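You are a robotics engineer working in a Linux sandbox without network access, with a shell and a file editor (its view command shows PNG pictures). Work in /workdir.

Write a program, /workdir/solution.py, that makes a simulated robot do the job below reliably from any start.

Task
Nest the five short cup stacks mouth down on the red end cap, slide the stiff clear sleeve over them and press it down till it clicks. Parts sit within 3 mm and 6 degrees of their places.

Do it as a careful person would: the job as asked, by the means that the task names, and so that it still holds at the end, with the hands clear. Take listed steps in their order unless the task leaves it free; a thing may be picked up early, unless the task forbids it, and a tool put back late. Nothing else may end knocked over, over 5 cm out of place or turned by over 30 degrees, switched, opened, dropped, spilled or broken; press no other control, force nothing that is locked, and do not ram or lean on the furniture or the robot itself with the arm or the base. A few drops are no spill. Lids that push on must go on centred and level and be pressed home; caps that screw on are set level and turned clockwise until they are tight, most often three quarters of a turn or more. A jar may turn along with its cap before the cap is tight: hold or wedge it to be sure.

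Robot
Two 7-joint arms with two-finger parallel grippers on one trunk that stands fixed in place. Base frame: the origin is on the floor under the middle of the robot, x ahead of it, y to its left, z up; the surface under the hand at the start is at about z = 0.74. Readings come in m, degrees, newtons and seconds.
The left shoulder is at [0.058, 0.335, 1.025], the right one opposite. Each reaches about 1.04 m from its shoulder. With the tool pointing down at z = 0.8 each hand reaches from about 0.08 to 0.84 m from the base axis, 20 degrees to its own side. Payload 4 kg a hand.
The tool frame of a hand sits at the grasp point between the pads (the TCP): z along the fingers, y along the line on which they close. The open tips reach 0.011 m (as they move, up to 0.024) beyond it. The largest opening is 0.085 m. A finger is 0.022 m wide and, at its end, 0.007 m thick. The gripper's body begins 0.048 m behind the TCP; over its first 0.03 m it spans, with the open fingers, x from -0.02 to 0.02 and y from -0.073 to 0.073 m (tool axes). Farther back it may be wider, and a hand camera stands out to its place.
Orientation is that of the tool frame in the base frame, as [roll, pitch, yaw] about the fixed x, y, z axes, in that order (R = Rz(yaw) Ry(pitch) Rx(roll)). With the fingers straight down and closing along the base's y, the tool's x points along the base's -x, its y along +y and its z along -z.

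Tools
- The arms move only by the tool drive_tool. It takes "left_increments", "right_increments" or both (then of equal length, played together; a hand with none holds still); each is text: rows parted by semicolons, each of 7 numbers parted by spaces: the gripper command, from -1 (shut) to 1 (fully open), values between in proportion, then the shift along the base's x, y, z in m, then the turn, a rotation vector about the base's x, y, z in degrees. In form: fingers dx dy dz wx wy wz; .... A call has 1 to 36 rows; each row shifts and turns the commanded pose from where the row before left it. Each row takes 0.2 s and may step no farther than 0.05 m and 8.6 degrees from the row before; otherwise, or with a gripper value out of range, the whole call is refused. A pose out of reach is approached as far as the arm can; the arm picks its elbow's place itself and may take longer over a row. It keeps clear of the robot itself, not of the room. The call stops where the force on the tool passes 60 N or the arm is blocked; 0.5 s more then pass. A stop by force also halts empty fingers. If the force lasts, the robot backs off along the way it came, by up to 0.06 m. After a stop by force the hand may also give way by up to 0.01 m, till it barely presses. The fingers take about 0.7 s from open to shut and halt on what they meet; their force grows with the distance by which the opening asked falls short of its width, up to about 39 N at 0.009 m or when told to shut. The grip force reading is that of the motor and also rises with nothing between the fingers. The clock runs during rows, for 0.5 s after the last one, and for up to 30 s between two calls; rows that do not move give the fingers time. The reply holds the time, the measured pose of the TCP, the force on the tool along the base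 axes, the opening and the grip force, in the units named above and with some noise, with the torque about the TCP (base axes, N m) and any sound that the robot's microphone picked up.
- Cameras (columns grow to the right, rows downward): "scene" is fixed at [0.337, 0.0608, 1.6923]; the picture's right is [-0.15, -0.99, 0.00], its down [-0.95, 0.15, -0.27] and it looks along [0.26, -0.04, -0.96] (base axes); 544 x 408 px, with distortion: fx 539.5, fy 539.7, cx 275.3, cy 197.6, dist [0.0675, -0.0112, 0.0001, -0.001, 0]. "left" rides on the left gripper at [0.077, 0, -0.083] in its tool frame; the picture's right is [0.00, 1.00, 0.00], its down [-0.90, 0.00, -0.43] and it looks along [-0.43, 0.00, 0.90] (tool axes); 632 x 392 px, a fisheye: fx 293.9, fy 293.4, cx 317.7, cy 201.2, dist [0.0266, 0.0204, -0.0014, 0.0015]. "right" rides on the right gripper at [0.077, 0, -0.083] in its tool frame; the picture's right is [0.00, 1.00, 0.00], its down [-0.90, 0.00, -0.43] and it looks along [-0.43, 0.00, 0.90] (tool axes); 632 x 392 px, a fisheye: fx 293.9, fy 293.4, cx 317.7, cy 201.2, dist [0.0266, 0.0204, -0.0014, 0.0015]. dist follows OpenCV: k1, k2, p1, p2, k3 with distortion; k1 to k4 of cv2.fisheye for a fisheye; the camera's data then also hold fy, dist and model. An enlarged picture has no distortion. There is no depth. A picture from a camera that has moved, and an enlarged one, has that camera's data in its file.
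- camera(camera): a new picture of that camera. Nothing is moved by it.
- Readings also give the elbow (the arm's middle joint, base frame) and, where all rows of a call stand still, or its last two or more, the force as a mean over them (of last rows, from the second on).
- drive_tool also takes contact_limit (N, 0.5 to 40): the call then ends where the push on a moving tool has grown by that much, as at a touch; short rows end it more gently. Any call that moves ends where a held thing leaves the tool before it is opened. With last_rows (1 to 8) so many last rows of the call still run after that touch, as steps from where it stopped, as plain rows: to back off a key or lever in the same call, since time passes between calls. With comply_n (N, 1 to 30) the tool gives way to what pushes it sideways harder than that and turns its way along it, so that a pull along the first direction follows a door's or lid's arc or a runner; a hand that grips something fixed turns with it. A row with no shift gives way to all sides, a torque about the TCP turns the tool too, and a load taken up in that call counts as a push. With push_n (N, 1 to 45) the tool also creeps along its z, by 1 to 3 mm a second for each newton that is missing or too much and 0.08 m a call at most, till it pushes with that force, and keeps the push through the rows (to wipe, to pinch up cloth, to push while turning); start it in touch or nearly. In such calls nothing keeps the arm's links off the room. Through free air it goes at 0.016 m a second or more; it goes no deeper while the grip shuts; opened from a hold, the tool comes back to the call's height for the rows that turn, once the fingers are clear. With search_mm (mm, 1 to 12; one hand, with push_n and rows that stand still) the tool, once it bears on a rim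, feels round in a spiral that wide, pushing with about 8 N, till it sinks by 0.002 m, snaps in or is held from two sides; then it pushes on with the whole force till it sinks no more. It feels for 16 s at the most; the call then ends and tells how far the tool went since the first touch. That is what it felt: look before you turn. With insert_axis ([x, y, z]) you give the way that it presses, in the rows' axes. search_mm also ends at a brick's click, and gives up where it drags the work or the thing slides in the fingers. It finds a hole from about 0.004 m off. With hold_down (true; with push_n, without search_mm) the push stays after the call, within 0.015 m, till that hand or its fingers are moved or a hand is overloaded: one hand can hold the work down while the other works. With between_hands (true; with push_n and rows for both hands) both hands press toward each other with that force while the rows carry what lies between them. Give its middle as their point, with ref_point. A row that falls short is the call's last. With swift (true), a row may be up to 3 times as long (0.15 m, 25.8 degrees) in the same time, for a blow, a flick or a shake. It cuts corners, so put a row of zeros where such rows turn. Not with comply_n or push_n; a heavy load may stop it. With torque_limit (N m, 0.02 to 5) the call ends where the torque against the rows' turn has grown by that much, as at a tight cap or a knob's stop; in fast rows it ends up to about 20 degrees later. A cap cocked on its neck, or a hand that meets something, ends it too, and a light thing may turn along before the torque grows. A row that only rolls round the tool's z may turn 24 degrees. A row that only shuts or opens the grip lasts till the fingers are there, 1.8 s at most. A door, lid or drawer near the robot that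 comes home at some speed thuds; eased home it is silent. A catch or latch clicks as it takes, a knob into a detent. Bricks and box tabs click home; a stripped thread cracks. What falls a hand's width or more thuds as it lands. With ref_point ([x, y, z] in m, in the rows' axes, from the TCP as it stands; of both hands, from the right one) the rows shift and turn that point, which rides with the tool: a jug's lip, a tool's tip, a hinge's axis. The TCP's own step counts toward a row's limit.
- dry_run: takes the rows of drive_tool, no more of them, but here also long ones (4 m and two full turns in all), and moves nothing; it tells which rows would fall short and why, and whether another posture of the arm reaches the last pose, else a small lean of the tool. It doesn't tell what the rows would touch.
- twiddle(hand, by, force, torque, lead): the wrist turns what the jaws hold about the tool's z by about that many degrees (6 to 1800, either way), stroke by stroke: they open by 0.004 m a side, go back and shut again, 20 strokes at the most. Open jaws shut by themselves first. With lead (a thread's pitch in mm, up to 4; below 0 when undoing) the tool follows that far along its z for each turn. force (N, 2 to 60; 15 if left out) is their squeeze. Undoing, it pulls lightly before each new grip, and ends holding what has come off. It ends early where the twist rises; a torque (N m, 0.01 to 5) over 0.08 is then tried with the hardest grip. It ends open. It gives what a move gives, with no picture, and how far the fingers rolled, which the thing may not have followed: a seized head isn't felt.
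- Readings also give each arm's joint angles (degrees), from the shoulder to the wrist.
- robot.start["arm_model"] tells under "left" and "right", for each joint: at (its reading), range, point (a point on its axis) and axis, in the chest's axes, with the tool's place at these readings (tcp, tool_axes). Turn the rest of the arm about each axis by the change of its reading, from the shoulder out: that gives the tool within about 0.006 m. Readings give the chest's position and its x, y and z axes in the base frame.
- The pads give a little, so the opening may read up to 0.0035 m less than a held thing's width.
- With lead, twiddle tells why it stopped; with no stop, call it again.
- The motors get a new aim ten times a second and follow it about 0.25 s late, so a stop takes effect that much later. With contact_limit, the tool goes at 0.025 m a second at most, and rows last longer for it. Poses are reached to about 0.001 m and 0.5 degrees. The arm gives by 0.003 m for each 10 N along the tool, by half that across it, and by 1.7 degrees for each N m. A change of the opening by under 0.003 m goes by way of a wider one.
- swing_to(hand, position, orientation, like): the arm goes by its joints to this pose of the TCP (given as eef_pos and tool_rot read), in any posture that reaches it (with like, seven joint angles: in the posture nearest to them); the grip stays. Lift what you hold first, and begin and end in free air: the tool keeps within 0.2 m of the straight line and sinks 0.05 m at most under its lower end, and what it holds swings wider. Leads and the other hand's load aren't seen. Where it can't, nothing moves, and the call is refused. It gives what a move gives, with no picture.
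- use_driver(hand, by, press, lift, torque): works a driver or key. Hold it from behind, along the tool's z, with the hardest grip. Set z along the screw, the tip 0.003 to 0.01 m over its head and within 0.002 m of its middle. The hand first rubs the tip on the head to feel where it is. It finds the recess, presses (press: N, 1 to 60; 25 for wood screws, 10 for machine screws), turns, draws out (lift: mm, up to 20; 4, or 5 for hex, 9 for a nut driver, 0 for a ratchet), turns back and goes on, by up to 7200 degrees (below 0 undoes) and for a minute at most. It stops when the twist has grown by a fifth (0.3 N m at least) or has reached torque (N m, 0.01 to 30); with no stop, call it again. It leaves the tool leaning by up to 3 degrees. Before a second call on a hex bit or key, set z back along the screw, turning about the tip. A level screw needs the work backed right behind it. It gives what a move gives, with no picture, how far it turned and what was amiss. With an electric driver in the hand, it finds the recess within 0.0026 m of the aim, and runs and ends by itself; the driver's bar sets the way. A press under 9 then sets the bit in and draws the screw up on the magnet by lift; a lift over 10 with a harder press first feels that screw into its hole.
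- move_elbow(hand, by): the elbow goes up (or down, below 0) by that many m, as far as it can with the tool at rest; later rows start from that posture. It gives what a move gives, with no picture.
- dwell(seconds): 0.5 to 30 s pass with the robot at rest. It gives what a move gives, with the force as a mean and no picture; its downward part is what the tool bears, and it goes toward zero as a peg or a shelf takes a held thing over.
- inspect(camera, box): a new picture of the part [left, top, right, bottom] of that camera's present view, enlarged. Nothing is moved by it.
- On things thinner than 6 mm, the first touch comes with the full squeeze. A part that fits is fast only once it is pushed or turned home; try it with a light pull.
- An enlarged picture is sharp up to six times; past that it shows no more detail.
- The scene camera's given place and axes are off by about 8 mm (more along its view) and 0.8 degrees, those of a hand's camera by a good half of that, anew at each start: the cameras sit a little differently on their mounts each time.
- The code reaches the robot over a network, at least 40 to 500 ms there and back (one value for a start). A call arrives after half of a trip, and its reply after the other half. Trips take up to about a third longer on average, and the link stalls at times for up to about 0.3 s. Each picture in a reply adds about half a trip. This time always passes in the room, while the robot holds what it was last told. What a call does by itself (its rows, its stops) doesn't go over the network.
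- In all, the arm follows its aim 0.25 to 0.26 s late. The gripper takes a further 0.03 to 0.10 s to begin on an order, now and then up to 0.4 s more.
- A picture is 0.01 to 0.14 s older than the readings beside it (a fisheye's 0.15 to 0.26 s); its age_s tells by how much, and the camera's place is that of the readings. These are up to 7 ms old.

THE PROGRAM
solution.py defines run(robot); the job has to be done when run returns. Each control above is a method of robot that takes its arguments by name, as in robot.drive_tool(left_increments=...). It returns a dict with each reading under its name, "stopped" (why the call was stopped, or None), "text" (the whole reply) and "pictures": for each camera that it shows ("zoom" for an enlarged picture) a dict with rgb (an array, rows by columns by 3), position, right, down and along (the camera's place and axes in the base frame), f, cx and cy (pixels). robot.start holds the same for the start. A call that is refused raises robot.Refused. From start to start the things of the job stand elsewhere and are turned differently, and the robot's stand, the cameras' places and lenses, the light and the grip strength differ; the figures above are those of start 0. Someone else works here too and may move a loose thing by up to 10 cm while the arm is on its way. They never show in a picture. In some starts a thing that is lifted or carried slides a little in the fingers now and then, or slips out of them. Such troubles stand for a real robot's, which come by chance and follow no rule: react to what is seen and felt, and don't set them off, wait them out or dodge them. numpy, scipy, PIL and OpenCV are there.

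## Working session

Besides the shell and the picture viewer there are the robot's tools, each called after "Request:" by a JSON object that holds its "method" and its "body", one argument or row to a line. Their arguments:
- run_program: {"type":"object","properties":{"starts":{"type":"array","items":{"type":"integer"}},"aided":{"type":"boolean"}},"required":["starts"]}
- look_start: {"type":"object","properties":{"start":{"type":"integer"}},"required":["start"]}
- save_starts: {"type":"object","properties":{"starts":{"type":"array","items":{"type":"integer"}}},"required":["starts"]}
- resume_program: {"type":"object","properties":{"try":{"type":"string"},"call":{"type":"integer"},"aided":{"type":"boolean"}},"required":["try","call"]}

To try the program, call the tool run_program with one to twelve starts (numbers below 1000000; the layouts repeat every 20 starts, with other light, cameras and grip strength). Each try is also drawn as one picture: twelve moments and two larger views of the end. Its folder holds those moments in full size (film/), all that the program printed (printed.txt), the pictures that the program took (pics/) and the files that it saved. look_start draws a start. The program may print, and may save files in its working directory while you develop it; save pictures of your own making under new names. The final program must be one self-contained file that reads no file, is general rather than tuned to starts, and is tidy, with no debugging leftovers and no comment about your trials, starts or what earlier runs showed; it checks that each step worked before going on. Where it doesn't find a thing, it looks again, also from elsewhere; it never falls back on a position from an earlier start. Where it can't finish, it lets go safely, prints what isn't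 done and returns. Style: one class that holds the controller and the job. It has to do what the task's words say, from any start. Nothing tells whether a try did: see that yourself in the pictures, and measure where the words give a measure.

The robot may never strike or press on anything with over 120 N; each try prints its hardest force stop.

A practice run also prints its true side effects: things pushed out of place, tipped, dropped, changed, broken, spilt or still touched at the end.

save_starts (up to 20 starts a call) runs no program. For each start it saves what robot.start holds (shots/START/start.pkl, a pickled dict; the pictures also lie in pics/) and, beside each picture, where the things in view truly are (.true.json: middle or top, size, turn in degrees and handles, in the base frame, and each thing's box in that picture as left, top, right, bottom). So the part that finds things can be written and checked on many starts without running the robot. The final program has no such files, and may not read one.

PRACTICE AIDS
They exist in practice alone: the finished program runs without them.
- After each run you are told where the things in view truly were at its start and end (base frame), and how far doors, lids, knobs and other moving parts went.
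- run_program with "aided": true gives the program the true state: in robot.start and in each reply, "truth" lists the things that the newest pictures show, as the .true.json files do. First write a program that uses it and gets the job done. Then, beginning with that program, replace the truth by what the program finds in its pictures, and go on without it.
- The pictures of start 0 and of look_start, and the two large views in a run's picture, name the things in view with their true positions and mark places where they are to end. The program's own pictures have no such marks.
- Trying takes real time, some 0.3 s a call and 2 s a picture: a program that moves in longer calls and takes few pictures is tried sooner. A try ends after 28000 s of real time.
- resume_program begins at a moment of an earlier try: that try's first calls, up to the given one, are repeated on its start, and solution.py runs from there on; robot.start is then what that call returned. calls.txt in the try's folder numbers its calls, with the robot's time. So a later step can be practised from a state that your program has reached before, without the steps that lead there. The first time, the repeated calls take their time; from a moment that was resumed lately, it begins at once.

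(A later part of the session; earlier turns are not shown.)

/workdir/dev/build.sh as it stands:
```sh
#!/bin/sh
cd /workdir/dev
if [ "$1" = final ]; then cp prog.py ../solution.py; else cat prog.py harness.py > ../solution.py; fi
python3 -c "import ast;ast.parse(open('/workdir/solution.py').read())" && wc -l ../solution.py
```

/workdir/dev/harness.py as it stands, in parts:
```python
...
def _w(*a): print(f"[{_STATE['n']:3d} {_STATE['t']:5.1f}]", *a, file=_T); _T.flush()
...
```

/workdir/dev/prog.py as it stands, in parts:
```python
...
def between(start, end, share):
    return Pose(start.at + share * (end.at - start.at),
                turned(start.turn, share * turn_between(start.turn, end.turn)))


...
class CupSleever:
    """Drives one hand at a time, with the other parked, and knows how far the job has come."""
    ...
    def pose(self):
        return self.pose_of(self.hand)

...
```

Request:
{"method": "run_program", "body": {
  "starts": [509,517],
  "aided": true
}}

```text
start 509: the program ran to its end; ended at 353 s after 225 calls; force stops 0; side effects: none; picture: runs/039_start509/film.png
truly, at the start (base frame, m): five-cup stack middle [0.565, -0.002, 0.773], turned -173.0 degrees; five-cup stack middle [0.524, 0.11, 0.773], turned -136.0 degrees; five-cup stack middle [0.635, 0.071, 0.773], turned 6.0 degrees; five-cup stack middle [0.58, 0.227, 0.773], turned -92.0 degrees; five-cup stack middle [0.53, -0.094, 0.773], turned -54.0 degrees; stiff clear sleeve middle [0.652, -0.223, 0.819], turned -127.0 degrees; red scrap tray middle [0.385, 0.44, 0.751], turned -90.0 degrees; red sleeve end cap middle [0.67, -0.065, 0.756], turned -90.0 degrees; brass cone nut middle [0.385, 0.56, 0.861], turned -90.0 degrees; nylon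 pilot cone middle [0.385, 0.56, 0.835], turned -90.0 degrees; new curling die middle [0.385, 0.56, 0.81], turned -90.0 degrees
truly, at the end (base frame, m): five-cup stack middle [0.67, -0.064, 0.785], turned -168.0 degrees; five-cup stack middle [0.669, -0.064, 0.848], turned -145.0 degrees; five-cup stack middle [0.669, -0.064, 0.827], turned -2.0 degrees; five-cup stack middle [0.669, -0.064, 0.869], turned -116.0 degrees; five-cup stack middle [0.669, -0.064, 0.806], turned -56.0 degrees; stiff clear sleeve middle [0.67, -0.064, 0.831], turned -114.0 degrees; red scrap tray middle [0.385, 0.44, 0.751], turned -90.0 degrees; curling punch leaflet middle [0.653, 0.6, 0.873], turned -90.0 degrees; red hose plug middle [0.415, -0.612, 0.748], turned -180.0 degrees; blue hose plug middle [0.495, -0.607, 0.748], turned -180.0 degrees; yellow hose plug middle [0.335, -0.602, 0.748], turned -180.0 degrees; worn curling die middle [0.385, 0.665, 0.748], turned -78.0 degrees
Done: the stacks are nested on the cap and the sleeve has clicked home.

start 517: the program ran to its end; ended at 371 s after 230 calls; force stops 0; side effects: none; picture: runs/039_start517/film.png
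truly, at the start (base frame, m): five-cup stack middle [0.585, 0.225, 0.773], turned 145.0 degrees; five-cup stack middle [0.715, 0.279, 0.773], turned 56.0 degrees; five-cup stack middle [0.721, 0.153, 0.773], turned 72.0 degrees; five-cup stack middle [0.718, 0.378, 0.773], turned -4.0 degrees; five-cup stack middle [0.639, 0.061, 0.773], turned 71.0 degrees; stiff clear sleeve middle [0.648, -0.111, 0.819], turned -14.0 degrees; red sleeve end cap middle [0.72, 0.035, 0.756], turned -90.0 degrees; red scrap tray middle [0.435, 0.54, 0.751], turned -90.0 degrees; blue hose plug middle [0.545, -0.507, 0.748], turned -180.0 degrees; brass cone nut middle [0.435, 0.66, 0.861], turned -90.0 degrees; red hose plug middle [0.465, -0.512, 0.748], turned -180.0 degrees
truly, at the end (base frame, m): five-cup stack middle [0.72, 0.034, 0.827], turned 130.0 degrees; five-cup stack middle [0.72, 0.034, 0.848], turned 15.0 degrees; five-cup stack middle [0.72, 0.034, 0.806], turned 63.0 degrees; five-cup stack middle [0.72, 0.034, 0.869], turned -52.0 degrees; five-cup stack middle [0.72, 0.034, 0.785], turned 70.0 degrees; stiff clear sleeve middle [0.72, 0.035, 0.831], turned -6.0 degrees; yellow hose plug middle [0.385, -0.502, 0.748], turned -180.0 degrees; red hose plug middle [0.465, -0.512, 0.748], turned -180.0 degrees; red scrap tray middle [0.435, 0.54, 0.751], turned -90.0 degrees; blue hose plug middle [0.545, -0.507, 0.748], turned -180.0 degrees; curling punch leaflet middle [0.704, 0.7, 0.873], turned -90.0 degrees; worn curling die middle [0.435, 0.765, 0.748], turned -78.0 degrees
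Done: the stacks are nested on the cap and the sleeve has clicked home.
```

```bash
cd /workdir/runs; for r in 039_start509 039_start517; do echo == $r; grep -nE "clear|mouth|EXC|axis|above home|!" $r/trace.txt | grep -v cand | tail -16 | cut -c1-190; done; cd /workdir; wc -l solution.py dev/prog.py
```

```text
== 039_start509
80:[122 196.5]    ! None stopped in row 6 (left hand): the force on the tool changed by as much [0.6705, -0.0647, 0.8483] [-0.3, -0.6, -0.4]
81:[122 196.5]    above home 3.9 width 0.0414 force 7.6 joints [24.7, 50.3, -15.3, 76.4, 25.5, 26.1, -18.6]
95:[141 221.3]    axis [-0.2  0.2 57.3]
96:[148 234.2]    ! None stopped in row 7 (left hand): the force on the tool changed by as much [0.6712, -0.064, 0.8658] [0.0, -0.3, 0.3]
97:[148 234.2]    above home 0.6 width 0.0419 force 8.4 joints [23.1, 49.2, -17.9, 76.0, 27.0, 27.8, -19.0]
111:[167 259.6]    axis [-0.2 -0.1 57.3]
112:[174 272.5]    ! None stopped in row 6 (left hand): the force on the tool changed by as much [0.6701, -0.0643, 0.8898] [0.8, 1.0, 0.0]
113:[174 272.5]    above home 3.5 width 0.042 force 8.6 joints [21.9, 48.0, -20.7, 73.8, 27.4, 32.4, -18.3]
123:[187 289.6]    ring clear    q=0.94 d=[-1.2 -2.7  0.4] err [ 0.  -2.1  0.3] tilt 0 <- straddle pick
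124:[190 294.7]    ring clear    q=0.66 d=[ 0.5 -0.2 -0.3] err [ 0.5 -2.3 -0. ] tilt 0 <- straddle pick
129:[197 304.7]    ring mouth    q=0.88 d=[-0.4 -0.4 -0.1]  <- measure_load g
130:[198 304.7]    ring clear    q=0.52 d=[ 0.9 -0.8 -2.1] err [ 1.2 -1.3 -1.7] tilt 0 <- measure_load g
132:[199 304.7]    axis [ 0.5 -0.  57.3]
133:[216 338.2]    above home 0.5 width 0.0567 force 17.7 joints [20.9, 37.5, -3.8, 100.4, 40.4, 3.0, -38.9]
134:[217 340.2]    ! snap  [0.6691, -0.0638, 0.8871] [0.1, -2.1, 10.0]
136:[223 346.8]    ring clear    q=0.97 d=[-0.4 -0.8 -7.7] err [-0.5 -2.1  0.1] tilt 0 <- inspect_pile g
== 039_start517
96:[144 230.0]    above home 0.6 width 0.0425 force 9.9 joints [12.5, 49.4, -21.7, 77.1, 33.9, 28.2, -24.3]
110:[163 256.8]    axis [-0.2  0.  57.3]
111:[170 270.1]    ! None stopped in row 7 (left hand): the force on the tool changed by as much [0.7189, 0.0348, 0.8856] [-0.6, -1.3, -0.4]
112:[170 270.1]    above home 2.2 width 0.0428 force 12.2 joints [8.1, 49.7, -31.1, 75.5, 43.0, 34.4, -29.6]
123:[183 290.7]    ring clear    q=1.00 d=[-0.4  1.3  0.3] err [ 1.6  0.3 -1.7] tilt 0 <- straddle pick
124:[186 296.2]    ring clear    q=0.74 d=[ 0.5  0.5 -1.9] err [ 2.1  0.8 -3.6] tilt 0 <- straddle pick
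129:[193 306.6]    ring mouth    q=0.97 d=[-0.6 -0.8  2.3]  <- measure_load g
130:[194 306.6]    ring clear    q=0.55 d=[-1.  -0.7  0.7] err [ 0.6  0.5 -1.2] tilt 0 <- measure_load g
132:[195 306.6]    axis [-0.   0.4 57.3]
133:[203 323.1]    ! None stopped in row 5 (right hand): the force on the tool changed by as muc [0.7213, 0.0356, 0.9885] [0.0, 0.1, 2.2]
135:[206 327.3]    ring mouth    q=0.95 d=[ 1.8  1.6 -4.2]  <- measure_load g
136:[207 327.3]    ring clear    q=0.59 d=[-2.2 -0.8  0.2] err [-1.2 -1.4 -1.9] tilt 2 <- measure_load g
138:[208 327.3]    axis [-1.7 -0.8 57.3]
139:[224 360.8]    ! snap  [0.7232, 0.0362, 0.8874] [-0.8, 0.4, 2.1]
140:[224 360.8]    above home 0.7 width 0.0558 force 19.2 joints [24.4, 47.6, -8.0, 77.7, 17.4, 17.3, -13.5]
142:[229 366.4]    ring clear    q=1.00 d=[ 0.6  0.5 -7.3] err [ 1.2 -0.  -1.4] tilt 0 <- inspect_pile g
  1422 solution.py
  1333 dev/prog.py
  2755 total
```

```bash
cd /workdir/dev; cat > exp_force.py <<'EOF'

# ---- experiment: force the weak-top branch and the guarded second attempt ----
_loc = CupSleever.locate
def _locate(self, name, *a, **k):
    if name == "sleeve's top":
        _w('   FORCED weak top'); raise RuntimeError('forced')
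    return _loc(self, name, *a, **k)
CupSleever.locate = _locate
_sh = CupSleever.shift
_CNT = [0]
def _shift(self, goal, pace, **o):
    by_move = _sys._getframe(1).f_code.co_name == 'move'
    if by_move and not o and np.linalg.norm(goal.at - self.pose.at) > 0.03:
        _CNT[0] += 1
        if _CNT[0] % 4 == 0:   # every fourth plain move ends 15 mm short
            short = between(self.pose, goal, 1 - 0.015 / np.linalg.norm(goal.at - self.pose.at))
            return _sh(self, short, pace)
    r = _sh(self, goal, pace, **o)
    if by_move and o.get('contact_limit') == 4:
        _w('   RETRY', 'load' if self.load else 'empty', r, 'miss', np.linalg.norm(goal.at - self.pose.at) * 1e3)
    return r
CupSleever.shift = _shift
EOF
cat prog.py harness.py exp_force.py > ../solution.py; python3 -c "import ast;ast.parse(open('/workdir/solution.py').read())" && echo ok
```

```text
ok
```

Request:
{"method": "run_program", "body": {
  "starts": [509,517,515,521],
  "aided": true
}}

```text
start 509: the program ran to its end; ended at 386 s after 246 calls; force stops 0; side effects: none; picture: runs/040_start509/film.png
truly, at the start (base frame, m): five-cup stack middle [0.565, -0.002, 0.773], turned -173.0 degrees; five-cup stack middle [0.524, 0.11, 0.773], turned -136.0 degrees; five-cup stack middle [0.635, 0.071, 0.773], turned 6.0 degrees; five-cup stack middle [0.58, 0.227, 0.773], turned -92.0 degrees; five-cup stack middle [0.53, -0.094, 0.773], turned -54.0 degrees; stiff clear sleeve middle [0.652, -0.223, 0.819], turned -127.0 degrees; red scrap tray middle [0.385, 0.44, 0.751], turned -90.0 degrees; red sleeve end cap middle [0.67, -0.065, 0.756], turned -90.0 degrees; brass cone nut middle [0.385, 0.56, 0.861], turned -90.0 degrees; nylon pilot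 cone middle [0.385, 0.56, 0.835], turned -90.0 degrees; new curling die middle [0.385, 0.56, 0.81], turned -90.0 degrees
truly, at the end (base frame, m): five-cup stack middle [0.669, -0.064, 0.785], turned -175.0 degrees; five-cup stack middle [0.669, -0.065, 0.848], turned -140.0 degrees; five-cup stack middle [0.669, -0.064, 0.806], turned -3.0 degrees; five-cup stack middle [0.668, -0.065, 0.869], turned -114.0 degrees; five-cup stack middle [0.669, -0.064, 0.827], turned -57.0 degrees; stiff clear sleeve middle [0.67, -0.065, 0.831], turned -114.0 degrees; red scrap tray middle [0.385, 0.44, 0.751], turned -90.0 degrees; red hose plug middle [0.415, -0.612, 0.748], turned -180.0 degrees; curling punch leaflet middle [0.653, 0.6, 0.873], turned -90.0 degrees; blue hose plug middle [0.495, -0.607, 0.748], turned -180.0 degrees; yellow hose plug middle [0.335, -0.602, 0.748], turned -180.0 degrees; worn curling die middle [0.385, 0.665, 0.748], turned -78.0 degrees
Done: the stacks are nested on the cap and the sleeve has clicked home.

start 517: the program ran to its end; ended at 374 s after 228 calls; force stops 0; side effects: none; picture: runs/040_start517/film.png
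truly, at the start (base frame, m): five-cup stack middle [0.585, 0.225, 0.773], turned 145.0 degrees; five-cup stack middle [0.715, 0.279, 0.773], turned 56.0 degrees; five-cup stack middle [0.721, 0.153, 0.773], turned 72.0 degrees; five-cup stack middle [0.718, 0.378, 0.773], turned -4.0 degrees; five-cup stack middle [0.639, 0.061, 0.773], turned 71.0 degrees; stiff clear sleeve middle [0.648, -0.111, 0.819], turned -14.0 degrees; red sleeve end cap middle [0.72, 0.035, 0.756], turned -90.0 degrees; red scrap tray middle [0.435, 0.54, 0.751], turned -90.0 degrees; blue hose plug middle [0.545, -0.507, 0.748], turned -180.0 degrees; brass cone nut middle [0.435, 0.66, 0.861], turned -90.0 degrees; red hose plug middle [0.465, -0.512, 0.748], turned -180.0 degrees
truly, at the end (base frame, m): five-cup stack middle [0.72, 0.037, 0.827], turned 129.0 degrees; five-cup stack middle [0.72, 0.037, 0.848], turned 13.0 degrees; five-cup stack middle [0.72, 0.036, 0.806], turned 63.0 degrees; five-cup stack middle [0.72, 0.036, 0.869], turned -55.0 degrees; five-cup stack middle [0.72, 0.036, 0.785], turned 70.0 degrees; stiff clear sleeve middle [0.72, 0.035, 0.831], turned -6.0 degrees; yellow hose plug middle [0.385, -0.502, 0.748], turned -180.0 degrees; red hose plug middle [0.465, -0.512, 0.748], turned -180.0 degrees; red scrap tray middle [0.435, 0.54, 0.751], turned -90.0 degrees; blue hose plug middle [0.545, -0.507, 0.748], turned -180.0 degrees; curling punch leaflet middle [0.704, 0.7, 0.873], turned -90.0 degrees; worn curling die middle [0.435, 0.765, 0.748], turned -78.0 degrees
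Done: the stacks are nested on the cap and the sleeve has clicked home.

start 515: the program ran to its end; ended at 511 s after 290 calls; force stops 0; side effects: none; picture: runs/040_start515/film.png
truly, at the start (base frame, m): five-cup stack middle [0.582, 0.335, 0.773], turned -95.0 degrees; five-cup stack middle [0.665, 0.421, 0.773], turned 169.0 degrees; five-cup stack middle [0.619, 0.227, 0.773], turned -43.0 degrees; five-cup stack middle [0.727, 0.314, 0.773], turned -83.0 degrees; five-cup stack middle [0.558, 0.115, 0.773], turned 170.0 degrees; stiff clear sleeve middle [0.578, 0.026, 0.819], turned 43.0 degrees; red scrap tray middle [0.435, 0.59, 0.751], turned -90.0 degrees; brass cone nut middle [0.435, 0.71, 0.861], turned -90.0 degrees; nylon pilot cone middle [0.435, 0.71, 0.835], turned -90.0 degrees; new curling die middle [0.435, 0.71, 0.81], turned -90.0 degrees; curling punch leaflet middle [0.703, 0.75, 0.873], turned -90.0 degrees; sleeving leaflet middle [0.91, 0.197, 0.873], turned -90.0 degrees; red sleeve end cap middle [0.72, 0.085, 0.756], turned -90.0 degrees
truly, at the end (base frame, m): five-cup stack middle [0.719, 0.085, 0.848], turned -118.0 degrees; five-cup stack middle [0.719, 0.085, 0.869], turned 129.0 degrees; five-cup stack middle [0.72, 0.085, 0.827], turned -110.0 degrees; five-cup stack middle [0.72, 0.085, 0.806], turned -103.0 degrees; five-cup stack middle [0.72, 0.085, 0.785], turned -109.0 degrees; stiff clear sleeve middle [0.72, 0.085, 0.831], turned 55.0 degrees; red hose plug middle [0.465, -0.462, 0.748], turned -180.0 degrees; yellow hose plug middle [0.385, -0.452, 0.748], turned -180.0 degrees; blue hose plug middle [0.545, -0.457, 0.748], turned -180.0 degrees; red scrap tray middle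 [0.435, 0.59, 0.751], turned -90.0 degrees
Setback: the cup stack slipped out of the fingers.
Setback: a cup stack is no longer where it was.
Done: the stacks are nested on the cap and the sleeve has clicked home.

start 521: the program ran to its end; ended at 654 s after 351 calls; force stops 0; side effects: none; picture: runs/040_start521/film.png
truly, at the start (base frame, m): five-cup stack middle [0.564, 0.273, 0.773], turned -15.0 degrees; five-cup stack middle [0.586, 0.378, 0.773], turned 68.0 degrees; five-cup stack middle [0.731, 0.2, 0.773], turned -29.0 degrees; five-cup stack middle [0.675, 0.407, 0.773], turned -91.0 degrees; five-cup stack middle [0.614, 0.128, 0.773], turned 29.0 degrees; stiff clear sleeve middle [0.727, -0.112, 0.819], turned -141.0 degrees; red scrap tray middle [0.435, 0.59, 0.751], turned -90.0 degrees; brass cone nut middle [0.435, 0.71, 0.861], turned -90.0 degrees; red sleeve end cap middle [0.72, 0.085, 0.756], turned -90.0 degrees; nylon pilot cone middle [0.435, 0.71, 0.835], turned -90.0 degrees; new curling die middle [0.435, 0.71, 0.81], turned -90.0 degrees; blue hose plug middle [0.545, -0.457, 0.748], turned -180.0 degrees; red hose plug middle [0.465, -0.462, 0.748], turned -180.0 degrees; curling punch leaflet middle [0.704, 0.75, 0.873], turned -90.0 degrees
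truly, at the end (base frame, m): five-cup stack middle [0.721, 0.085, 0.827], turned -29.0 degrees; five-cup stack middle [0.721, 0.085, 0.848], turned 54.0 degrees; five-cup stack middle [0.72, 0.085, 0.806], turned -36.0 degrees; five-cup stack middle [0.721, 0.085, 0.869], turned -119.0 degrees; five-cup stack middle [0.72, 0.085, 0.785], turned 30.0 degrees; stiff clear sleeve middle [0.72, 0.085, 0.831], turned -49.0 degrees; red hose plug middle [0.465, -0.462, 0.748], turned -180.0 degrees; yellow hose plug middle [0.385, -0.452, 0.748], turned -180.0 degrees; blue hose plug middle [0.545, -0.457, 0.748], turned -180.0 degrees; red scrap tray middle [0.435, 0.59, 0.751], turned -90.0 degrees
Setback: the cup stack is not where it should be.
Setback: the sleeve slipped out of the fingers.
Done: the stacks are nested on the cap and the sleeve has clicked home.
```

```bash
cd /workdir/dev; ./build.sh final; cmp prog.py ../solution.py && echo final-in-place; cp prog.py prog_v10.py; cd ../runs; for r in 040_*; do echo == $r retries $(grep -c RETRY $r/trace.txt) stopped $(grep RETRY $r/trace.txt | grep -vc None) worst_miss $(grep RETRY $r/trace.txt | awk '{print $NF}' | sort -g | tail -1) forced $(grep -c FORCED $r/trace.txt); grep -A9 FORCED $r/trace.txt | grep -E "FORCED|axis|above home|!" | cut -c1-150; done
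```

```text
1333 ../solution.py
final-in-place
== 040_start509 retries 16 stopped 0 worst_miss 2.0700049226936 forced 1
[218 337.2]    FORCED weak top
[219 337.2]    axis [ 0.1  0.5 57.3]
[236 370.4]    above home 1.6 width 0.0565 force 17.7 joints [20.8, 38.0, -3.2, 100.8, 40.7, 1.5, -39.4]
[237 372.3]    ! snap  [0.6704, -0.0648, 0.8832] [-0.6, 0.2, 7.3]
== 040_start515 retries 18 stopped 0 worst_miss 1.8566153425629486 forced 1
[265 464.6]    FORCED weak top
[266 464.6]    axis [-0.3  0.1 57.3]
[283 499.1]    ! snap  [0.7203, 0.0849, 0.8842] [-0.1, 0.7, 3.0]
[283 499.1]    above home 1.8 width 0.056 force 35.1 joints [13.6, 42.3, -10.6, 91.5, 41.1, 9.1, -37.1]
== 040_start517 retries 13 stopped 0 worst_miss 1.0343832129674224 forced 1
[205 330.3]    FORCED weak top
[206 330.3]    axis [ 0.   0.3 57.3]
[222 363.9]    ! snap  [0.7209, 0.0351, 0.8845] [0.6, -1.7, 1.2]
[222 363.9]    above home 0.5 width 0.0564 force 19.1 joints [23.9, 47.3, -8.5, 80.5, 22.2, 13.3, -18.1]
== 040_start521 retries 25 stopped 0 worst_miss 1.82746613556469 forced 1
[328 608.5]    FORCED weak top
[329 608.5]    axis [ 0.2 -0.2 57.3]
[345 643.9]    ! snap stopped in row 7 (left hand): the force on the tool changed by as much [0.7203, 0.0851, 0.8858] [1.0, -0.2, 1.0]
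[345 643.9]    above home 1.4 width 0.0567 force 24.9 joints [19.0, 41.5, -1.3, 92.5, -1.2, 5.9, 2.3]
```

Request:
{"method": "run_program", "body": {
  "starts": [524,525,526,527,528,529,530,531,532,533,534,535]
}}

```text
start 524: the program ran to its end; ended at 414 s after 249 calls; force stops 0; side effects: none; picture: runs/041_start524/film.png
truly, at the start (base frame, m): five-cup stack middle [0.522, 0.044, 0.773], turned 144.0 degrees; five-cup stack middle [0.554, 0.175, 0.773], turned -18.0 degrees; five-cup stack middle [0.64, 0.027, 0.773], turned -43.0 degrees; five-cup stack middle [0.85, 0.119, 0.773], turned -133.0 degrees; five-cup stack middle [0.581, -0.074, 0.773], turned 151.0 degrees; stiff clear sleeve middle [0.546, -0.235, 0.819], turned -168.0 degrees; red scrap tray middle [0.385, 0.39, 0.751], turned -90.0 degrees; brass cone nut middle [0.385, 0.51, 0.861], turned -90.0 degrees; nylon pilot cone middle [0.385, 0.51, 0.835], turned -90.0 degrees; new curling die middle [0.385, 0.51, 0.81], turned -90.0 degrees; curling punch leaflet middle [0.653, 0.55, 0.873], turned -90.0 degrees; red sleeve end cap middle [0.67, -0.115, 0.756], turned -90.0 degrees
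truly, at the end (base frame, m): five-cup stack middle [0.67, -0.114, 0.827], turned 140.0 degrees; five-cup stack middle [0.67, -0.113, 0.848], turned -33.0 degrees; five-cup stack middle [0.67, -0.114, 0.806], turned -59.0 degrees; five-cup stack middle [0.67, -0.114, 0.869], turned -146.0 degrees; five-cup stack middle [0.669, -0.114, 0.785], turned 144.0 degrees; stiff clear sleeve middle [0.67, -0.115, 0.831], turned -161.0 degrees; brass cone nut middle [0.385, 0.51, 0.861], turned -90.0 degrees; nylon pilot cone middle [0.385, 0.51, 0.835], turned -90.0 degrees; new curling die middle [0.385, 0.51, 0.81], turned -90.0 degrees; red scrap tray middle [0.385, 0.39, 0.751], turned -90.0 degrees; curling punch leaflet middle [0.653, 0.55, 0.873], turned -90.0 degrees; worn curling die middle [0.385, 0.615, 0.748], turned -78.0 degrees; red hose plug middle [0.415, -0.662, 0.748], turned -180.0 degrees; blue hose plug middle [0.495, -0.657, 0.748], turned -180.0 degrees; yellow hose plug middle [0.335, -0.652, 0.748], turned -180.0 degrees
Setback: a cup stack is no longer where it was.
Done: the stacks are nested on the cap and the sleeve has clicked home.

start 525: the program ran to its end; ended at 368 s after 229 calls; force stops 0; side effects: none; picture: runs/041_start525/film.png
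truly, at the start (base frame, m): five-cup stack middle [0.545, 0.121, 0.773], turned -4.0 degrees; five-cup stack middle [0.657, 0.187, 0.773], turned -139.0 degrees; five-cup stack middle [0.554, -0.035, 0.773], turned 30.0 degrees; five-cup stack middle [0.653, 0.088, 0.773], turned -167.0 degrees; five-cup stack middle [0.552, -0.296, 0.773], turned 141.0 degrees; stiff clear sleeve middle [0.669, -0.219, 0.819], turned 50.0 degrees; red sleeve end cap middle [0.67, -0.065, 0.756], turned -90.0 degrees; blue hose plug middle [0.495, -0.607, 0.748], turned -180.0 degrees; red hose plug middle [0.415, -0.612, 0.748], turned -180.0 degrees; sleeving leaflet middle [0.851, -0.124, 0.873], turned -89.0 degrees; yellow hose plug middle [0.335, -0.602, 0.748], turned -180.0 degrees
truly, at the end (base frame, m): five-cup stack middle [0.67, -0.064, 0.827], turned -10.0 degrees; five-cup stack middle [0.67, -0.064, 0.848], turned -153.0 degrees; five-cup stack middle [0.67, -0.064, 0.785], turned 20.0 degrees; five-cup stack middle [0.67, -0.064, 0.806], turned -167.0 degrees; five-cup stack middle [0.67, -0.064, 0.869], turned 160.0 degrees; stiff clear sleeve middle [0.67, -0.065, 0.831], turned 62.0 degrees; red scrap tray middle [0.385, 0.44, 0.751], turned -90.0 degrees; red hose plug middle [0.415, -0.612, 0.748], turned -180.0 degrees; blue hose plug middle [0.495, -0.607, 0.748], turned -180.0 degrees; curling punch leaflet middle [0.653, 0.6, 0.873], turned -90.0 degrees; yellow hose plug middle [0.335, -0.602, 0.748], turned -180.0 degrees; worn curling die middle [0.385, 0.665, 0.748], turned -78.0 degrees
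Done: the stacks are nested on the cap and the sleeve has clicked home.

start 526: the program ran to its end; ended at 428 s after 258 calls; force stops 0; side effects: none; picture: runs/041_start526/film.png
truly, at the start (base frame, m): five-cup stack middle [0.539, 0.101, 0.773], turned -140.0 degrees; five-cup stack middle [0.666, 0.089, 0.773], turned -79.0 degrees; five-cup stack middle [0.666, -0.003, 0.773], turned 163.0 degrees; five-cup stack middle [0.705, 0.195, 0.773], turned 107.0 degrees; five-cup stack middle [0.533, -0.237, 0.773], turned -146.0 degrees; stiff clear sleeve middle [0.626, -0.252, 0.819], turned -123.0 degrees; red sleeve end cap middle [0.67, -0.115, 0.756], turned -90.0 degrees; red scrap tray middle [0.385, 0.39, 0.751], turned -90.0 degrees; brass cone nut middle [0.385, 0.51, 0.861], turned -90.0 degrees; nylon pilot cone middle [0.385, 0.51, 0.835], turned -90.0 degrees; sleeving leaflet middle [0.82, -0.119, 0.873], turned -92.0 degrees; new curling die middle [0.385, 0.51, 0.81], turned -90.0 degrees
truly, at the end (base frame, m): five-cup stack middle [0.67, -0.114, 0.848], turned -149.0 degrees; five-cup stack middle [0.67, -0.113, 0.827], turned -95.0 degrees; five-cup stack middle [0.67, -0.114, 0.785], turned 132.0 degrees; five-cup stack middle [0.67, -0.114, 0.869], turned 83.0 degrees; five-cup stack middle [0.67, -0.113, 0.806], turned -146.0 degrees; stiff clear sleeve middle [0.67, -0.115, 0.831], turned -113.0 degrees; brass cone nut middle [0.385, 0.51, 0.861], turned -90.0 degrees; nylon pilot cone middle [0.385, 0.51, 0.835], turned -90.0 degrees; new curling die middle [0.385, 0.51, 0.81], turned -90.0 degrees; red scrap tray middle [0.385, 0.39, 0.751], turned -90.0 degrees; curling punch leaflet middle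 [0.653, 0.55, 0.873], turned -90.0 degrees; worn curling die middle [0.385, 0.615, 0.748], turned -78.0 degrees; red hose plug middle [0.415, -0.662, 0.748], turned -180.0 degrees; blue hose plug middle [0.495, -0.657, 0.748], turned -180.0 degrees; yellow hose plug middle [0.335, -0.652, 0.748], turned -180.0 degrees
Setback: a cup stack is no longer where it was.
Done: the stacks are nested on the cap and the sleeve has clicked home.

start 527: the program ran to its end; ended at 732 s after 403 calls; force stops 0; side effects: none; picture: runs/041_start527/film.png
truly, at the start (base frame, m): five-cup stack middle [0.539, 0.208, 0.773], turned 76.0 degrees; five-cup stack middle [0.696, 0.346, 0.773], turned 75.0 degrees; five-cup stack middle [0.639, 0.143, 0.773], turned -81.0 degrees; five-cup stack middle [0.717, 0.249, 0.773], turned 96.0 degrees; five-cup stack middle [0.556, -0.212, 0.773], turned -87.0 degrees; stiff clear sleeve middle [0.672, -0.186, 0.819], turned -79.0 degrees; red sleeve end cap middle [0.67, 0.035, 0.756], turned -90.0 degrees; red scrap tray middle [0.385, 0.54, 0.751], turned -90.0 degrees; brass cone nut middle [0.385, 0.66, 0.861], turned -90.0 degrees; blue hose plug middle [0.495, -0.507, 0.748], turned -180.0 degrees; nylon pilot cone middle [0.385, 0.66, 0.835], turned -90.0 degrees; new curling die middle [0.385, 0.66, 0.81], turned -90.0 degrees; red hose plug middle [0.415, -0.512, 0.748], turned -180.0 degrees; yellow hose plug middle [0.335, -0.502, 0.748], turned -180.0 degrees; curling punch leaflet middle [0.654, 0.7, 0.873], turned -90.0 degrees
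truly, at the end (base frame, m): five-cup stack middle [0.669, 0.035, 0.806], turned 57.0 degrees; five-cup stack middle [0.669, 0.035, 0.869], turned 37.0 degrees; five-cup stack middle [0.669, 0.035, 0.785], turned -86.0 degrees; five-cup stack middle [0.669, 0.035, 0.827], turned 110.0 degrees; five-cup stack middle [0.669, 0.035, 0.848], turned -61.0 degrees; stiff clear sleeve middle [0.67, 0.035, 0.831], turned 29.0 degrees; brass cone nut middle [0.385, 0.66, 0.861], turned -90.0 degrees; nylon pilot cone middle [0.385, 0.66, 0.835], turned -90.0 degrees; red hose plug middle [0.415, -0.512, 0.748], turned -180.0 degrees; new curling die middle [0.385, 0.66, 0.81], turned -90.0 degrees; blue hose plug middle [0.495, -0.507, 0.748], turned -180.0 degrees; red scrap tray middle [0.385, 0.54, 0.751], turned -90.0 degrees; yellow hose plug middle [0.335, -0.502, 0.748], turned -180.0 degrees; curling punch leaflet middle [0.654, 0.7, 0.873], turned -90.0 degrees; worn curling die middle [0.385, 0.765, 0.748], turned -78.0 degrees
Setback: the cup stack slipped out of the fingers.
Setback: the cup stack slipped out of the fingers.
Setback: the cup stack slipped out of the fingers.
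Setback: the sleeve slipped out of the fingers.
Done: the stacks are nested on the cap and the sleeve has clicked home.

start 528: the program ran to its end; ended at 359 s after 226 calls; force stops 0; side effects: none; picture: runs/041_start528/film.png
truly, at the start (base frame, m): five-cup stack middle [0.569, 0.146, 0.773], turned 41.0 degrees; five-cup stack middle [0.674, 0.243, 0.773], turned -174.0 degrees; five-cup stack middle [0.672, 0.089, 0.773], turned 142.0 degrees; five-cup stack middle [0.768, 0.212, 0.773], turned 45.0 degrees; five-cup stack middle [0.586, -0.056, 0.773], turned -10.0 degrees; stiff clear sleeve middle [0.609, -0.136, 0.819], turned 173.0 degrees; brass cone nut middle [0.435, 0.56, 0.861], turned -90.0 degrees; red scrap tray middle [0.435, 0.44, 0.751], turned -90.0 degrees; nylon pilot cone middle [0.435, 0.56, 0.835], turned -90.0 degrees; new curling die middle [0.435, 0.56, 0.81], turned -90.0 degrees
truly, at the end (base frame, m): five-cup stack middle [0.72, -0.065, 0.827], turned 31.0 degrees; five-cup stack middle [0.72, -0.064, 0.869], turned 165.0 degrees; five-cup stack middle [0.72, -0.065, 0.806], turned 134.0 degrees; five-cup stack middle [0.72, -0.064, 0.848], turned 23.0 degrees; five-cup stack middle [0.72, -0.065, 0.785], turned -7.0 degrees; stiff clear sleeve middle [0.72, -0.065, 0.831], turned 176.0 degrees; new curling die middle [0.435, 0.56, 0.81], turned -90.0 degrees; red scrap tray middle [0.435, 0.44, 0.751], turned -90.0 degrees; yellow hose plug middle [0.385, -0.602, 0.748], turned -180.0 degrees; red hose plug middle [0.465, -0.612, 0.748], turned -180.0 degrees; blue hose plug middle [0.545, -0.607, 0.748], turned -180.0 degrees; worn curling die middle [0.435, 0.665, 0.748], turned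 -78.0 degrees; curling punch leaflet middle [0.704, 0.6, 0.873], turned -90.0 degrees
Done: the stacks are nested on the cap and the sleeve has clicked home.

start 529: the program ran to its end; ended at 399 s after 243 calls; force stops 0; side effects: none; picture: runs/041_start529/film.png
truly, at the start (base frame, m): five-cup stack middle [0.565, -0.002, 0.773], turned -173.0 degrees; five-cup stack middle [0.524, 0.11, 0.773], turned -136.0 degrees; five-cup stack middle [0.635, 0.071, 0.773], turned 6.0 degrees; five-cup stack middle [0.58, 0.227, 0.773], turned -92.0 degrees; five-cup stack middle [0.53, -0.094, 0.773], turned -54.0 degrees; stiff clear sleeve middle [0.652, -0.223, 0.819], turned -127.0 degrees; red scrap tray middle [0.385, 0.44, 0.751], turned -90.0 degrees; brass cone nut middle [0.385, 0.56, 0.861], turned -90.0 degrees; nylon pilot cone middle [0.385, 0.56, 0.835], turned -90.0 degrees; new curling die middle [0.385, 0.56, 0.81], turned -90.0 degrees; red sleeve end cap middle [0.67, -0.065, 0.756], turned -90.0 degrees; curling punch leaflet middle [0.653, 0.6, 0.873], turned -90.0 degrees
truly, at the end (base frame, m): five-cup stack middle [0.669, -0.064, 0.827], turned 162.0 degrees; five-cup stack middle [0.669, -0.064, 0.848], turned -145.0 degrees; five-cup stack middle [0.669, -0.065, 0.785], turned -2.0 degrees; five-cup stack middle [0.669, -0.064, 0.869], turned -118.0 degrees; five-cup stack middle [0.67, -0.064, 0.806], turned -55.0 degrees; stiff clear sleeve middle [0.67, -0.064, 0.831], turned -114.0 degrees; brass cone nut middle [0.385, 0.56, 0.861], turned -90.0 degrees; nylon pilot cone middle [0.385, 0.56, 0.835], turned -90.0 degrees; new curling die middle [0.385, 0.56, 0.81], turned -90.0 degrees;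 red scrap tray middle [0.385, 0.44, 0.751], turned -90.0 degrees; curling punch leaflet middle [0.653, 0.6, 0.873], turned -90.0 degrees; red hose plug middle [0.415, -0.612, 0.748], turned -180.0 degrees; blue hose plug middle [0.495, -0.607, 0.748], turned -180.0 degrees; yellow hose plug middle [0.335, -0.602, 0.748], turned -180.0 degrees; worn curling die middle [0.385, 0.665, 0.748], turned -78.0 degrees
Setback: a cup stack is no longer where it was.
Done: the stacks are nested on the cap and the sleeve has clicked home.

start 530: the program ran to its end; ended at 418 s after 221 calls; force stops 0; side effects: none; picture: runs/041_start530/film.png
truly, at the start (base frame, m): five-cup stack middle [0.546, 0.119, 0.773], turned -173.0 degrees; five-cup stack middle [0.545, 0.241, 0.773], turned -32.0 degrees; five-cup stack middle [0.666, 0.164, 0.773], turned 165.0 degrees; five-cup stack middle [0.631, 0.237, 0.773], turned -93.0 degrees; five-cup stack middle [0.58, 0.026, 0.773], turned 22.0 degrees; stiff clear sleeve middle [0.614, -0.104, 0.819], turned -94.0 degrees; red sleeve end cap middle [0.67, 0.035, 0.756], turned -90.0 degrees; red scrap tray middle [0.385, 0.54, 0.751], turned -90.0 degrees; brass cone nut middle [0.385, 0.66, 0.861], turned -90.0 degrees; sleeving leaflet middle [0.859, 0.059, 0.873], turned -92.0 degrees; nylon pilot cone middle [0.385, 0.66, 0.835], turned -90.0 degrees; new curling die middle [0.385, 0.66, 0.81], turned -90.0 degrees
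truly, at the end (base frame, m): five-cup stack middle [0.67, 0.035, 0.827], turned -169.0 degrees; five-cup stack middle [0.67, 0.034, 0.869], turned -53.0 degrees; five-cup stack middle [0.67, 0.035, 0.806], turned -177.0 degrees; five-cup stack middle [0.67, 0.034, 0.848], turned -106.0 degrees; five-cup stack middle [0.67, 0.035, 0.785], turned 26.0 degrees; stiff clear sleeve middle [0.67, 0.035, 0.831], turned -85.0 degrees; red hose plug middle [0.415, -0.512, 0.748], turned -180.0 degrees; blue hose plug middle [0.495, -0.507, 0.748], turned -180.0 degrees; red scrap tray middle [0.385, 0.54, 0.751], turned -90.0 degrees; yellow hose plug middle [0.335, -0.502, 0.748], turned -180.0 degrees; curling punch leaflet middle [0.654, 0.7, 0.873], turned -90.0 degrees
Done: the stacks are nested on the cap and the sleeve has clicked home.

start 531: the program ran to its end; ended at 430 s after 222 calls; force stops 0; side effects: none; picture: runs/041_start531/film.png
truly, at the start (base frame, m): five-cup stack middle [0.46, 0.152, 0.773], turned -101.0 degrees; five-cup stack middle [0.535, 0.283, 0.773], turned 116.0 degrees; five-cup stack middle [0.689, 0.267, 0.773], turned -3.0 degrees; five-cup stack middle [0.766, 0.382, 0.773], turned 26.0 degrees; five-cup stack middle [0.553, -0.076, 0.773], turned 113.0 degrees; stiff clear sleeve middle [0.536, 0.064, 0.819], turned 97.0 degrees; red sleeve end cap middle [0.62, 0.085, 0.756], turned -90.0 degrees; sleeving leaflet middle [0.791, -0.024, 0.873], turned -91.0 degrees; red scrap tray middle [0.335, 0.59, 0.751], turned -90.0 degrees; nylon pilot cone middle [0.335, 0.71, 0.835], turned -90.0 degrees
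truly, at the end (base frame, m): five-cup stack middle [0.62, 0.085, 0.785], turned -176.0 degrees; five-cup stack middle [0.62, 0.084, 0.848], turned 127.0 degrees; five-cup stack middle [0.62, 0.084, 0.827], turned -90.0 degrees; five-cup stack middle [0.62, 0.084, 0.869], turned 15.0 degrees; five-cup stack middle [0.62, 0.084, 0.806], turned 37.0 degrees; stiff clear sleeve middle [0.62, 0.085, 0.831], turned 102.0 degrees; blue hose plug middle [0.445, -0.457, 0.748], turned -180.0 degrees; red hose plug middle [0.365, -0.462, 0.748], turned -180.0 degrees; yellow hose plug middle [0.285, -0.452, 0.748], turned -180.0 degrees; red scrap tray middle [0.335, 0.59, 0.751], turned -90.0 degrees; curling punch leaflet middle [0.603, 0.75, 0.873], turned -90.0 degrees
Done: the stacks are nested on the cap and the sleeve has clicked home.

start 532: the program ran to its end; ended at 472 s after 242 calls; force stops 0; side effects: none; picture: runs/041_start532/film.png
truly, at the start (base frame, m): five-cup stack middle [0.569, 0.14, 0.773], turned 156.0 degrees; five-cup stack middle [0.634, 0.315, 0.773], turned 15.0 degrees; five-cup stack middle [0.709, 0.123, 0.773], turned 62.0 degrees; five-cup stack middle [0.718, 0.307, 0.773], turned -120.0 degrees; five-cup stack middle [0.625, -0.153, 0.773], turned -93.0 degrees; stiff clear sleeve middle [0.727, -0.314, 0.819], turned 18.0 degrees; red scrap tray middle [0.435, 0.49, 0.751], turned -90.0 degrees; red sleeve end cap middle [0.72, -0.015, 0.756], turned -90.0 degrees; brass cone nut middle [0.435, 0.61, 0.861], turned -90.0 degrees; nylon pilot cone middle [0.435, 0.61, 0.835], turned -90.0 degrees; blue hose plug middle [0.545, -0.557, 0.748], turned -180.0 degrees
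truly, at the end (base frame, m): five-cup stack middle [0.719, -0.015, 0.806], turned 148.0 degrees; five-cup stack middle [0.719, -0.015, 0.869], turned -40.0 degrees; five-cup stack middle [0.719, -0.015, 0.827], turned 50.0 degrees; five-cup stack middle [0.719, -0.015, 0.848], turned -153.0 degrees; five-cup stack middle [0.719, -0.015, 0.785], turned -85.0 degrees; stiff clear sleeve middle [0.72, -0.015, 0.831], turned 41.0 degrees; new curling die middle [0.435, 0.61, 0.81], turned -90.0 degrees; red scrap tray middle [0.435, 0.49, 0.751], turned -90.0 degrees; yellow hose plug middle [0.385, -0.552, 0.748], turned -180.0 degrees; red hose plug middle [0.465, -0.562, 0.748], turned -180.0 degrees; blue hose plug middle [0.545, -0.557, 0.748], turned -180.0 degrees; worn curling die middle [0.435, 0.715, 0.748], turned -78.0 degrees; curling punch leaflet middle [0.703, 0.65, 0.873], turned -90.0 degrees
Setback: a cup stack is no longer where it was.
Done: the stacks are nested on the cap and the sleeve has clicked home.

start 533: the program ran to its end; ended at 548 s after 298 calls; force stops 0; side effects: none; picture: runs/041_start533/film.png
truly, at the start (base frame, m): five-cup stack middle [0.518, 0.038, 0.773], turned -22.0 degrees; five-cup stack middle [0.654, 0.191, 0.773], turned -160.0 degrees; five-cup stack middle [0.652, 0.023, 0.773], turned 133.0 degrees; five-cup stack middle [0.691, 0.106, 0.773], turned 17.0 degrees; five-cup stack middle [0.583, -0.182, 0.773], turned -56.0 degrees; stiff clear sleeve middle [0.675, -0.349, 0.819], turned 38.0 degrees; red scrap tray middle [0.385, 0.39, 0.751], turned -90.0 degrees; brass cone nut middle [0.385, 0.51, 0.861], turned -90.0 degrees; nylon pilot cone middle [0.385, 0.51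, 0.835], turned -90.0 degrees; new curling die middle [0.385, 0.51, 0.81], turned -90.0 degrees; red sleeve end cap middle [0.67, -0.115, 0.756], turned -90.0 degrees; curling punch leaflet middle [0.653, 0.55, 0.873], turned -90.0 degrees
truly, at the end (base frame, m): five-cup stack middle [0.67, -0.114, 0.806], turned -29.0 degrees; five-cup stack middle [0.671, -0.113, 0.869], turned 178.0 degrees; five-cup stack middle [0.67, -0.114, 0.785], turned 124.0 degrees; five-cup stack middle [0.67, -0.114, 0.827], turned 17.0 degrees; five-cup stack middle [0.67, -0.113, 0.848], turned -26.0 degrees; stiff clear sleeve middle [0.67, -0.114, 0.831], turned 57.0 degrees; red scrap tray middle [0.385, 0.39, 0.751], turned -90.0 degrees; curling punch leaflet middle [0.653, 0.55, 0.873], turned -90.0 degrees; red hose plug middle [0.415, -0.662, 0.748], turned -180.0 degrees; blue hose plug middle [0.495, -0.657, 0.748], turned -180.0 degrees; yellow hose plug middle [0.335, -0.652, 0.748], turned -180.0 degrees
Setback: the cup stack slipped out of the fingers.
Done: the stacks are nested on the cap and the sleeve has clicked home.

start 534: the program ran to its end; ended at 370 s after 223 calls; force stops 0; side effects: none; picture: runs/041_start534/film.png
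truly, at the start (base frame, m): five-cup stack middle [0.544, -0.025, 0.773], turned -8.0 degrees; five-cup stack middle [0.62, 0.139, 0.773], turned -22.0 degrees; five-cup stack middle [0.64, -0.052, 0.773], turned -98.0 degrees; five-cup stack middle [0.743, 0.249, 0.773], turned -6.0 degrees; five-cup stack middle [0.597, -0.159, 0.773], turned 42.0 degrees; stiff clear sleeve middle [0.739, -0.241, 0.819], turned 95.0 degrees; red scrap tray middle [0.435, 0.44, 0.751], turned -90.0 degrees; yellow hose plug middle [0.385, -0.602, 0.748], turned -180.0 degrees; red hose plug middle [0.465, -0.612, 0.748], turned -180.0 degrees; blue hose plug middle [0.545, -0.607, 0.748], turned -180.0 degrees; red sleeve end cap middle [0.72, -0.065, 0.756], turned -90.0 degrees
truly, at the end (base frame, m): five-cup stack middle [0.721, -0.063, 0.827], turned -19.0 degrees; five-cup stack middle [0.721, -0.063, 0.848], turned -40.0 degrees; five-cup stack middle [0.72, -0.063, 0.785], turned -93.0 degrees; five-cup stack middle [0.721, -0.063, 0.869], turned -33.0 degrees; five-cup stack middle [0.72, -0.063, 0.806], turned 49.0 degrees; stiff clear sleeve middle [0.72, -0.064, 0.831], turned 106.0 degrees; red scrap tray middle [0.435, 0.44, 0.751], turned -90.0 degrees; yellow hose plug middle [0.385, -0.602, 0.748], turned -180.0 degrees; red hose plug middle [0.465, -0.612, 0.748], turned -180.0 degrees; blue hose plug middle [0.545, -0.607, 0.748], turned -180.0 degrees; curling punch leaflet middle [0.703, 0.6, 0.873], turned -90.0 degrees
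Done: the stacks are nested on the cap and the sleeve has clicked home.

start 535: the program ran to its end; ended at 379 s after 218 calls; force stops 0; side effects: none; picture: runs/041_start535/film.png
truly, at the start (base frame, m): five-cup stack middle [0.583, 0.335, 0.773], turned -95.0 degrees; five-cup stack middle [0.666, 0.42, 0.773], turned 169.0 degrees; five-cup stack middle [0.619, 0.227, 0.773], turned -43.0 degrees; five-cup stack middle [0.727, 0.313, 0.773], turned -83.0 degrees; five-cup stack middle [0.558, 0.115, 0.773], turned 170.0 degrees; stiff clear sleeve middle [0.578, 0.025, 0.819], turned 43.0 degrees; brass cone nut middle [0.435, 0.71, 0.861], turned -90.0 degrees; red scrap tray middle [0.435, 0.59, 0.751], turned -90.0 degrees; nylon pilot cone middle [0.435, 0.71, 0.835], turned -90.0 degrees; new curling die middle [0.435, 0.71, 0.81], turned -90.0 degrees; curling punch leaflet middle [0.704, 0.75, 0.873], turned -90.0 degrees
truly, at the end (base frame, m): five-cup stack middle [0.721, 0.086, 0.848], turned -115.0 degrees; five-cup stack middle [0.721, 0.086, 0.869], turned 118.0 degrees; five-cup stack middle [0.72, 0.086, 0.806], turned -55.0 degrees; five-cup stack middle [0.72, 0.086, 0.827], turned -105.0 degrees; five-cup stack middle [0.72, 0.085, 0.785], turned 179.0 degrees; stiff clear sleeve middle [0.72, 0.085, 0.831], turned 54.0 degrees; red hose plug middle [0.465, -0.462, 0.748], turned -180.0 degrees; yellow hose plug middle [0.385, -0.452, 0.748], turned -180.0 degrees; blue hose plug middle [0.545, -0.457, 0.748], turned -180.0 degrees; red scrap tray middle [0.435, 0.59, 0.751], turned -90.0 degrees
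Done: the stacks are nested on the cap and the sleeve has clicked home.
```

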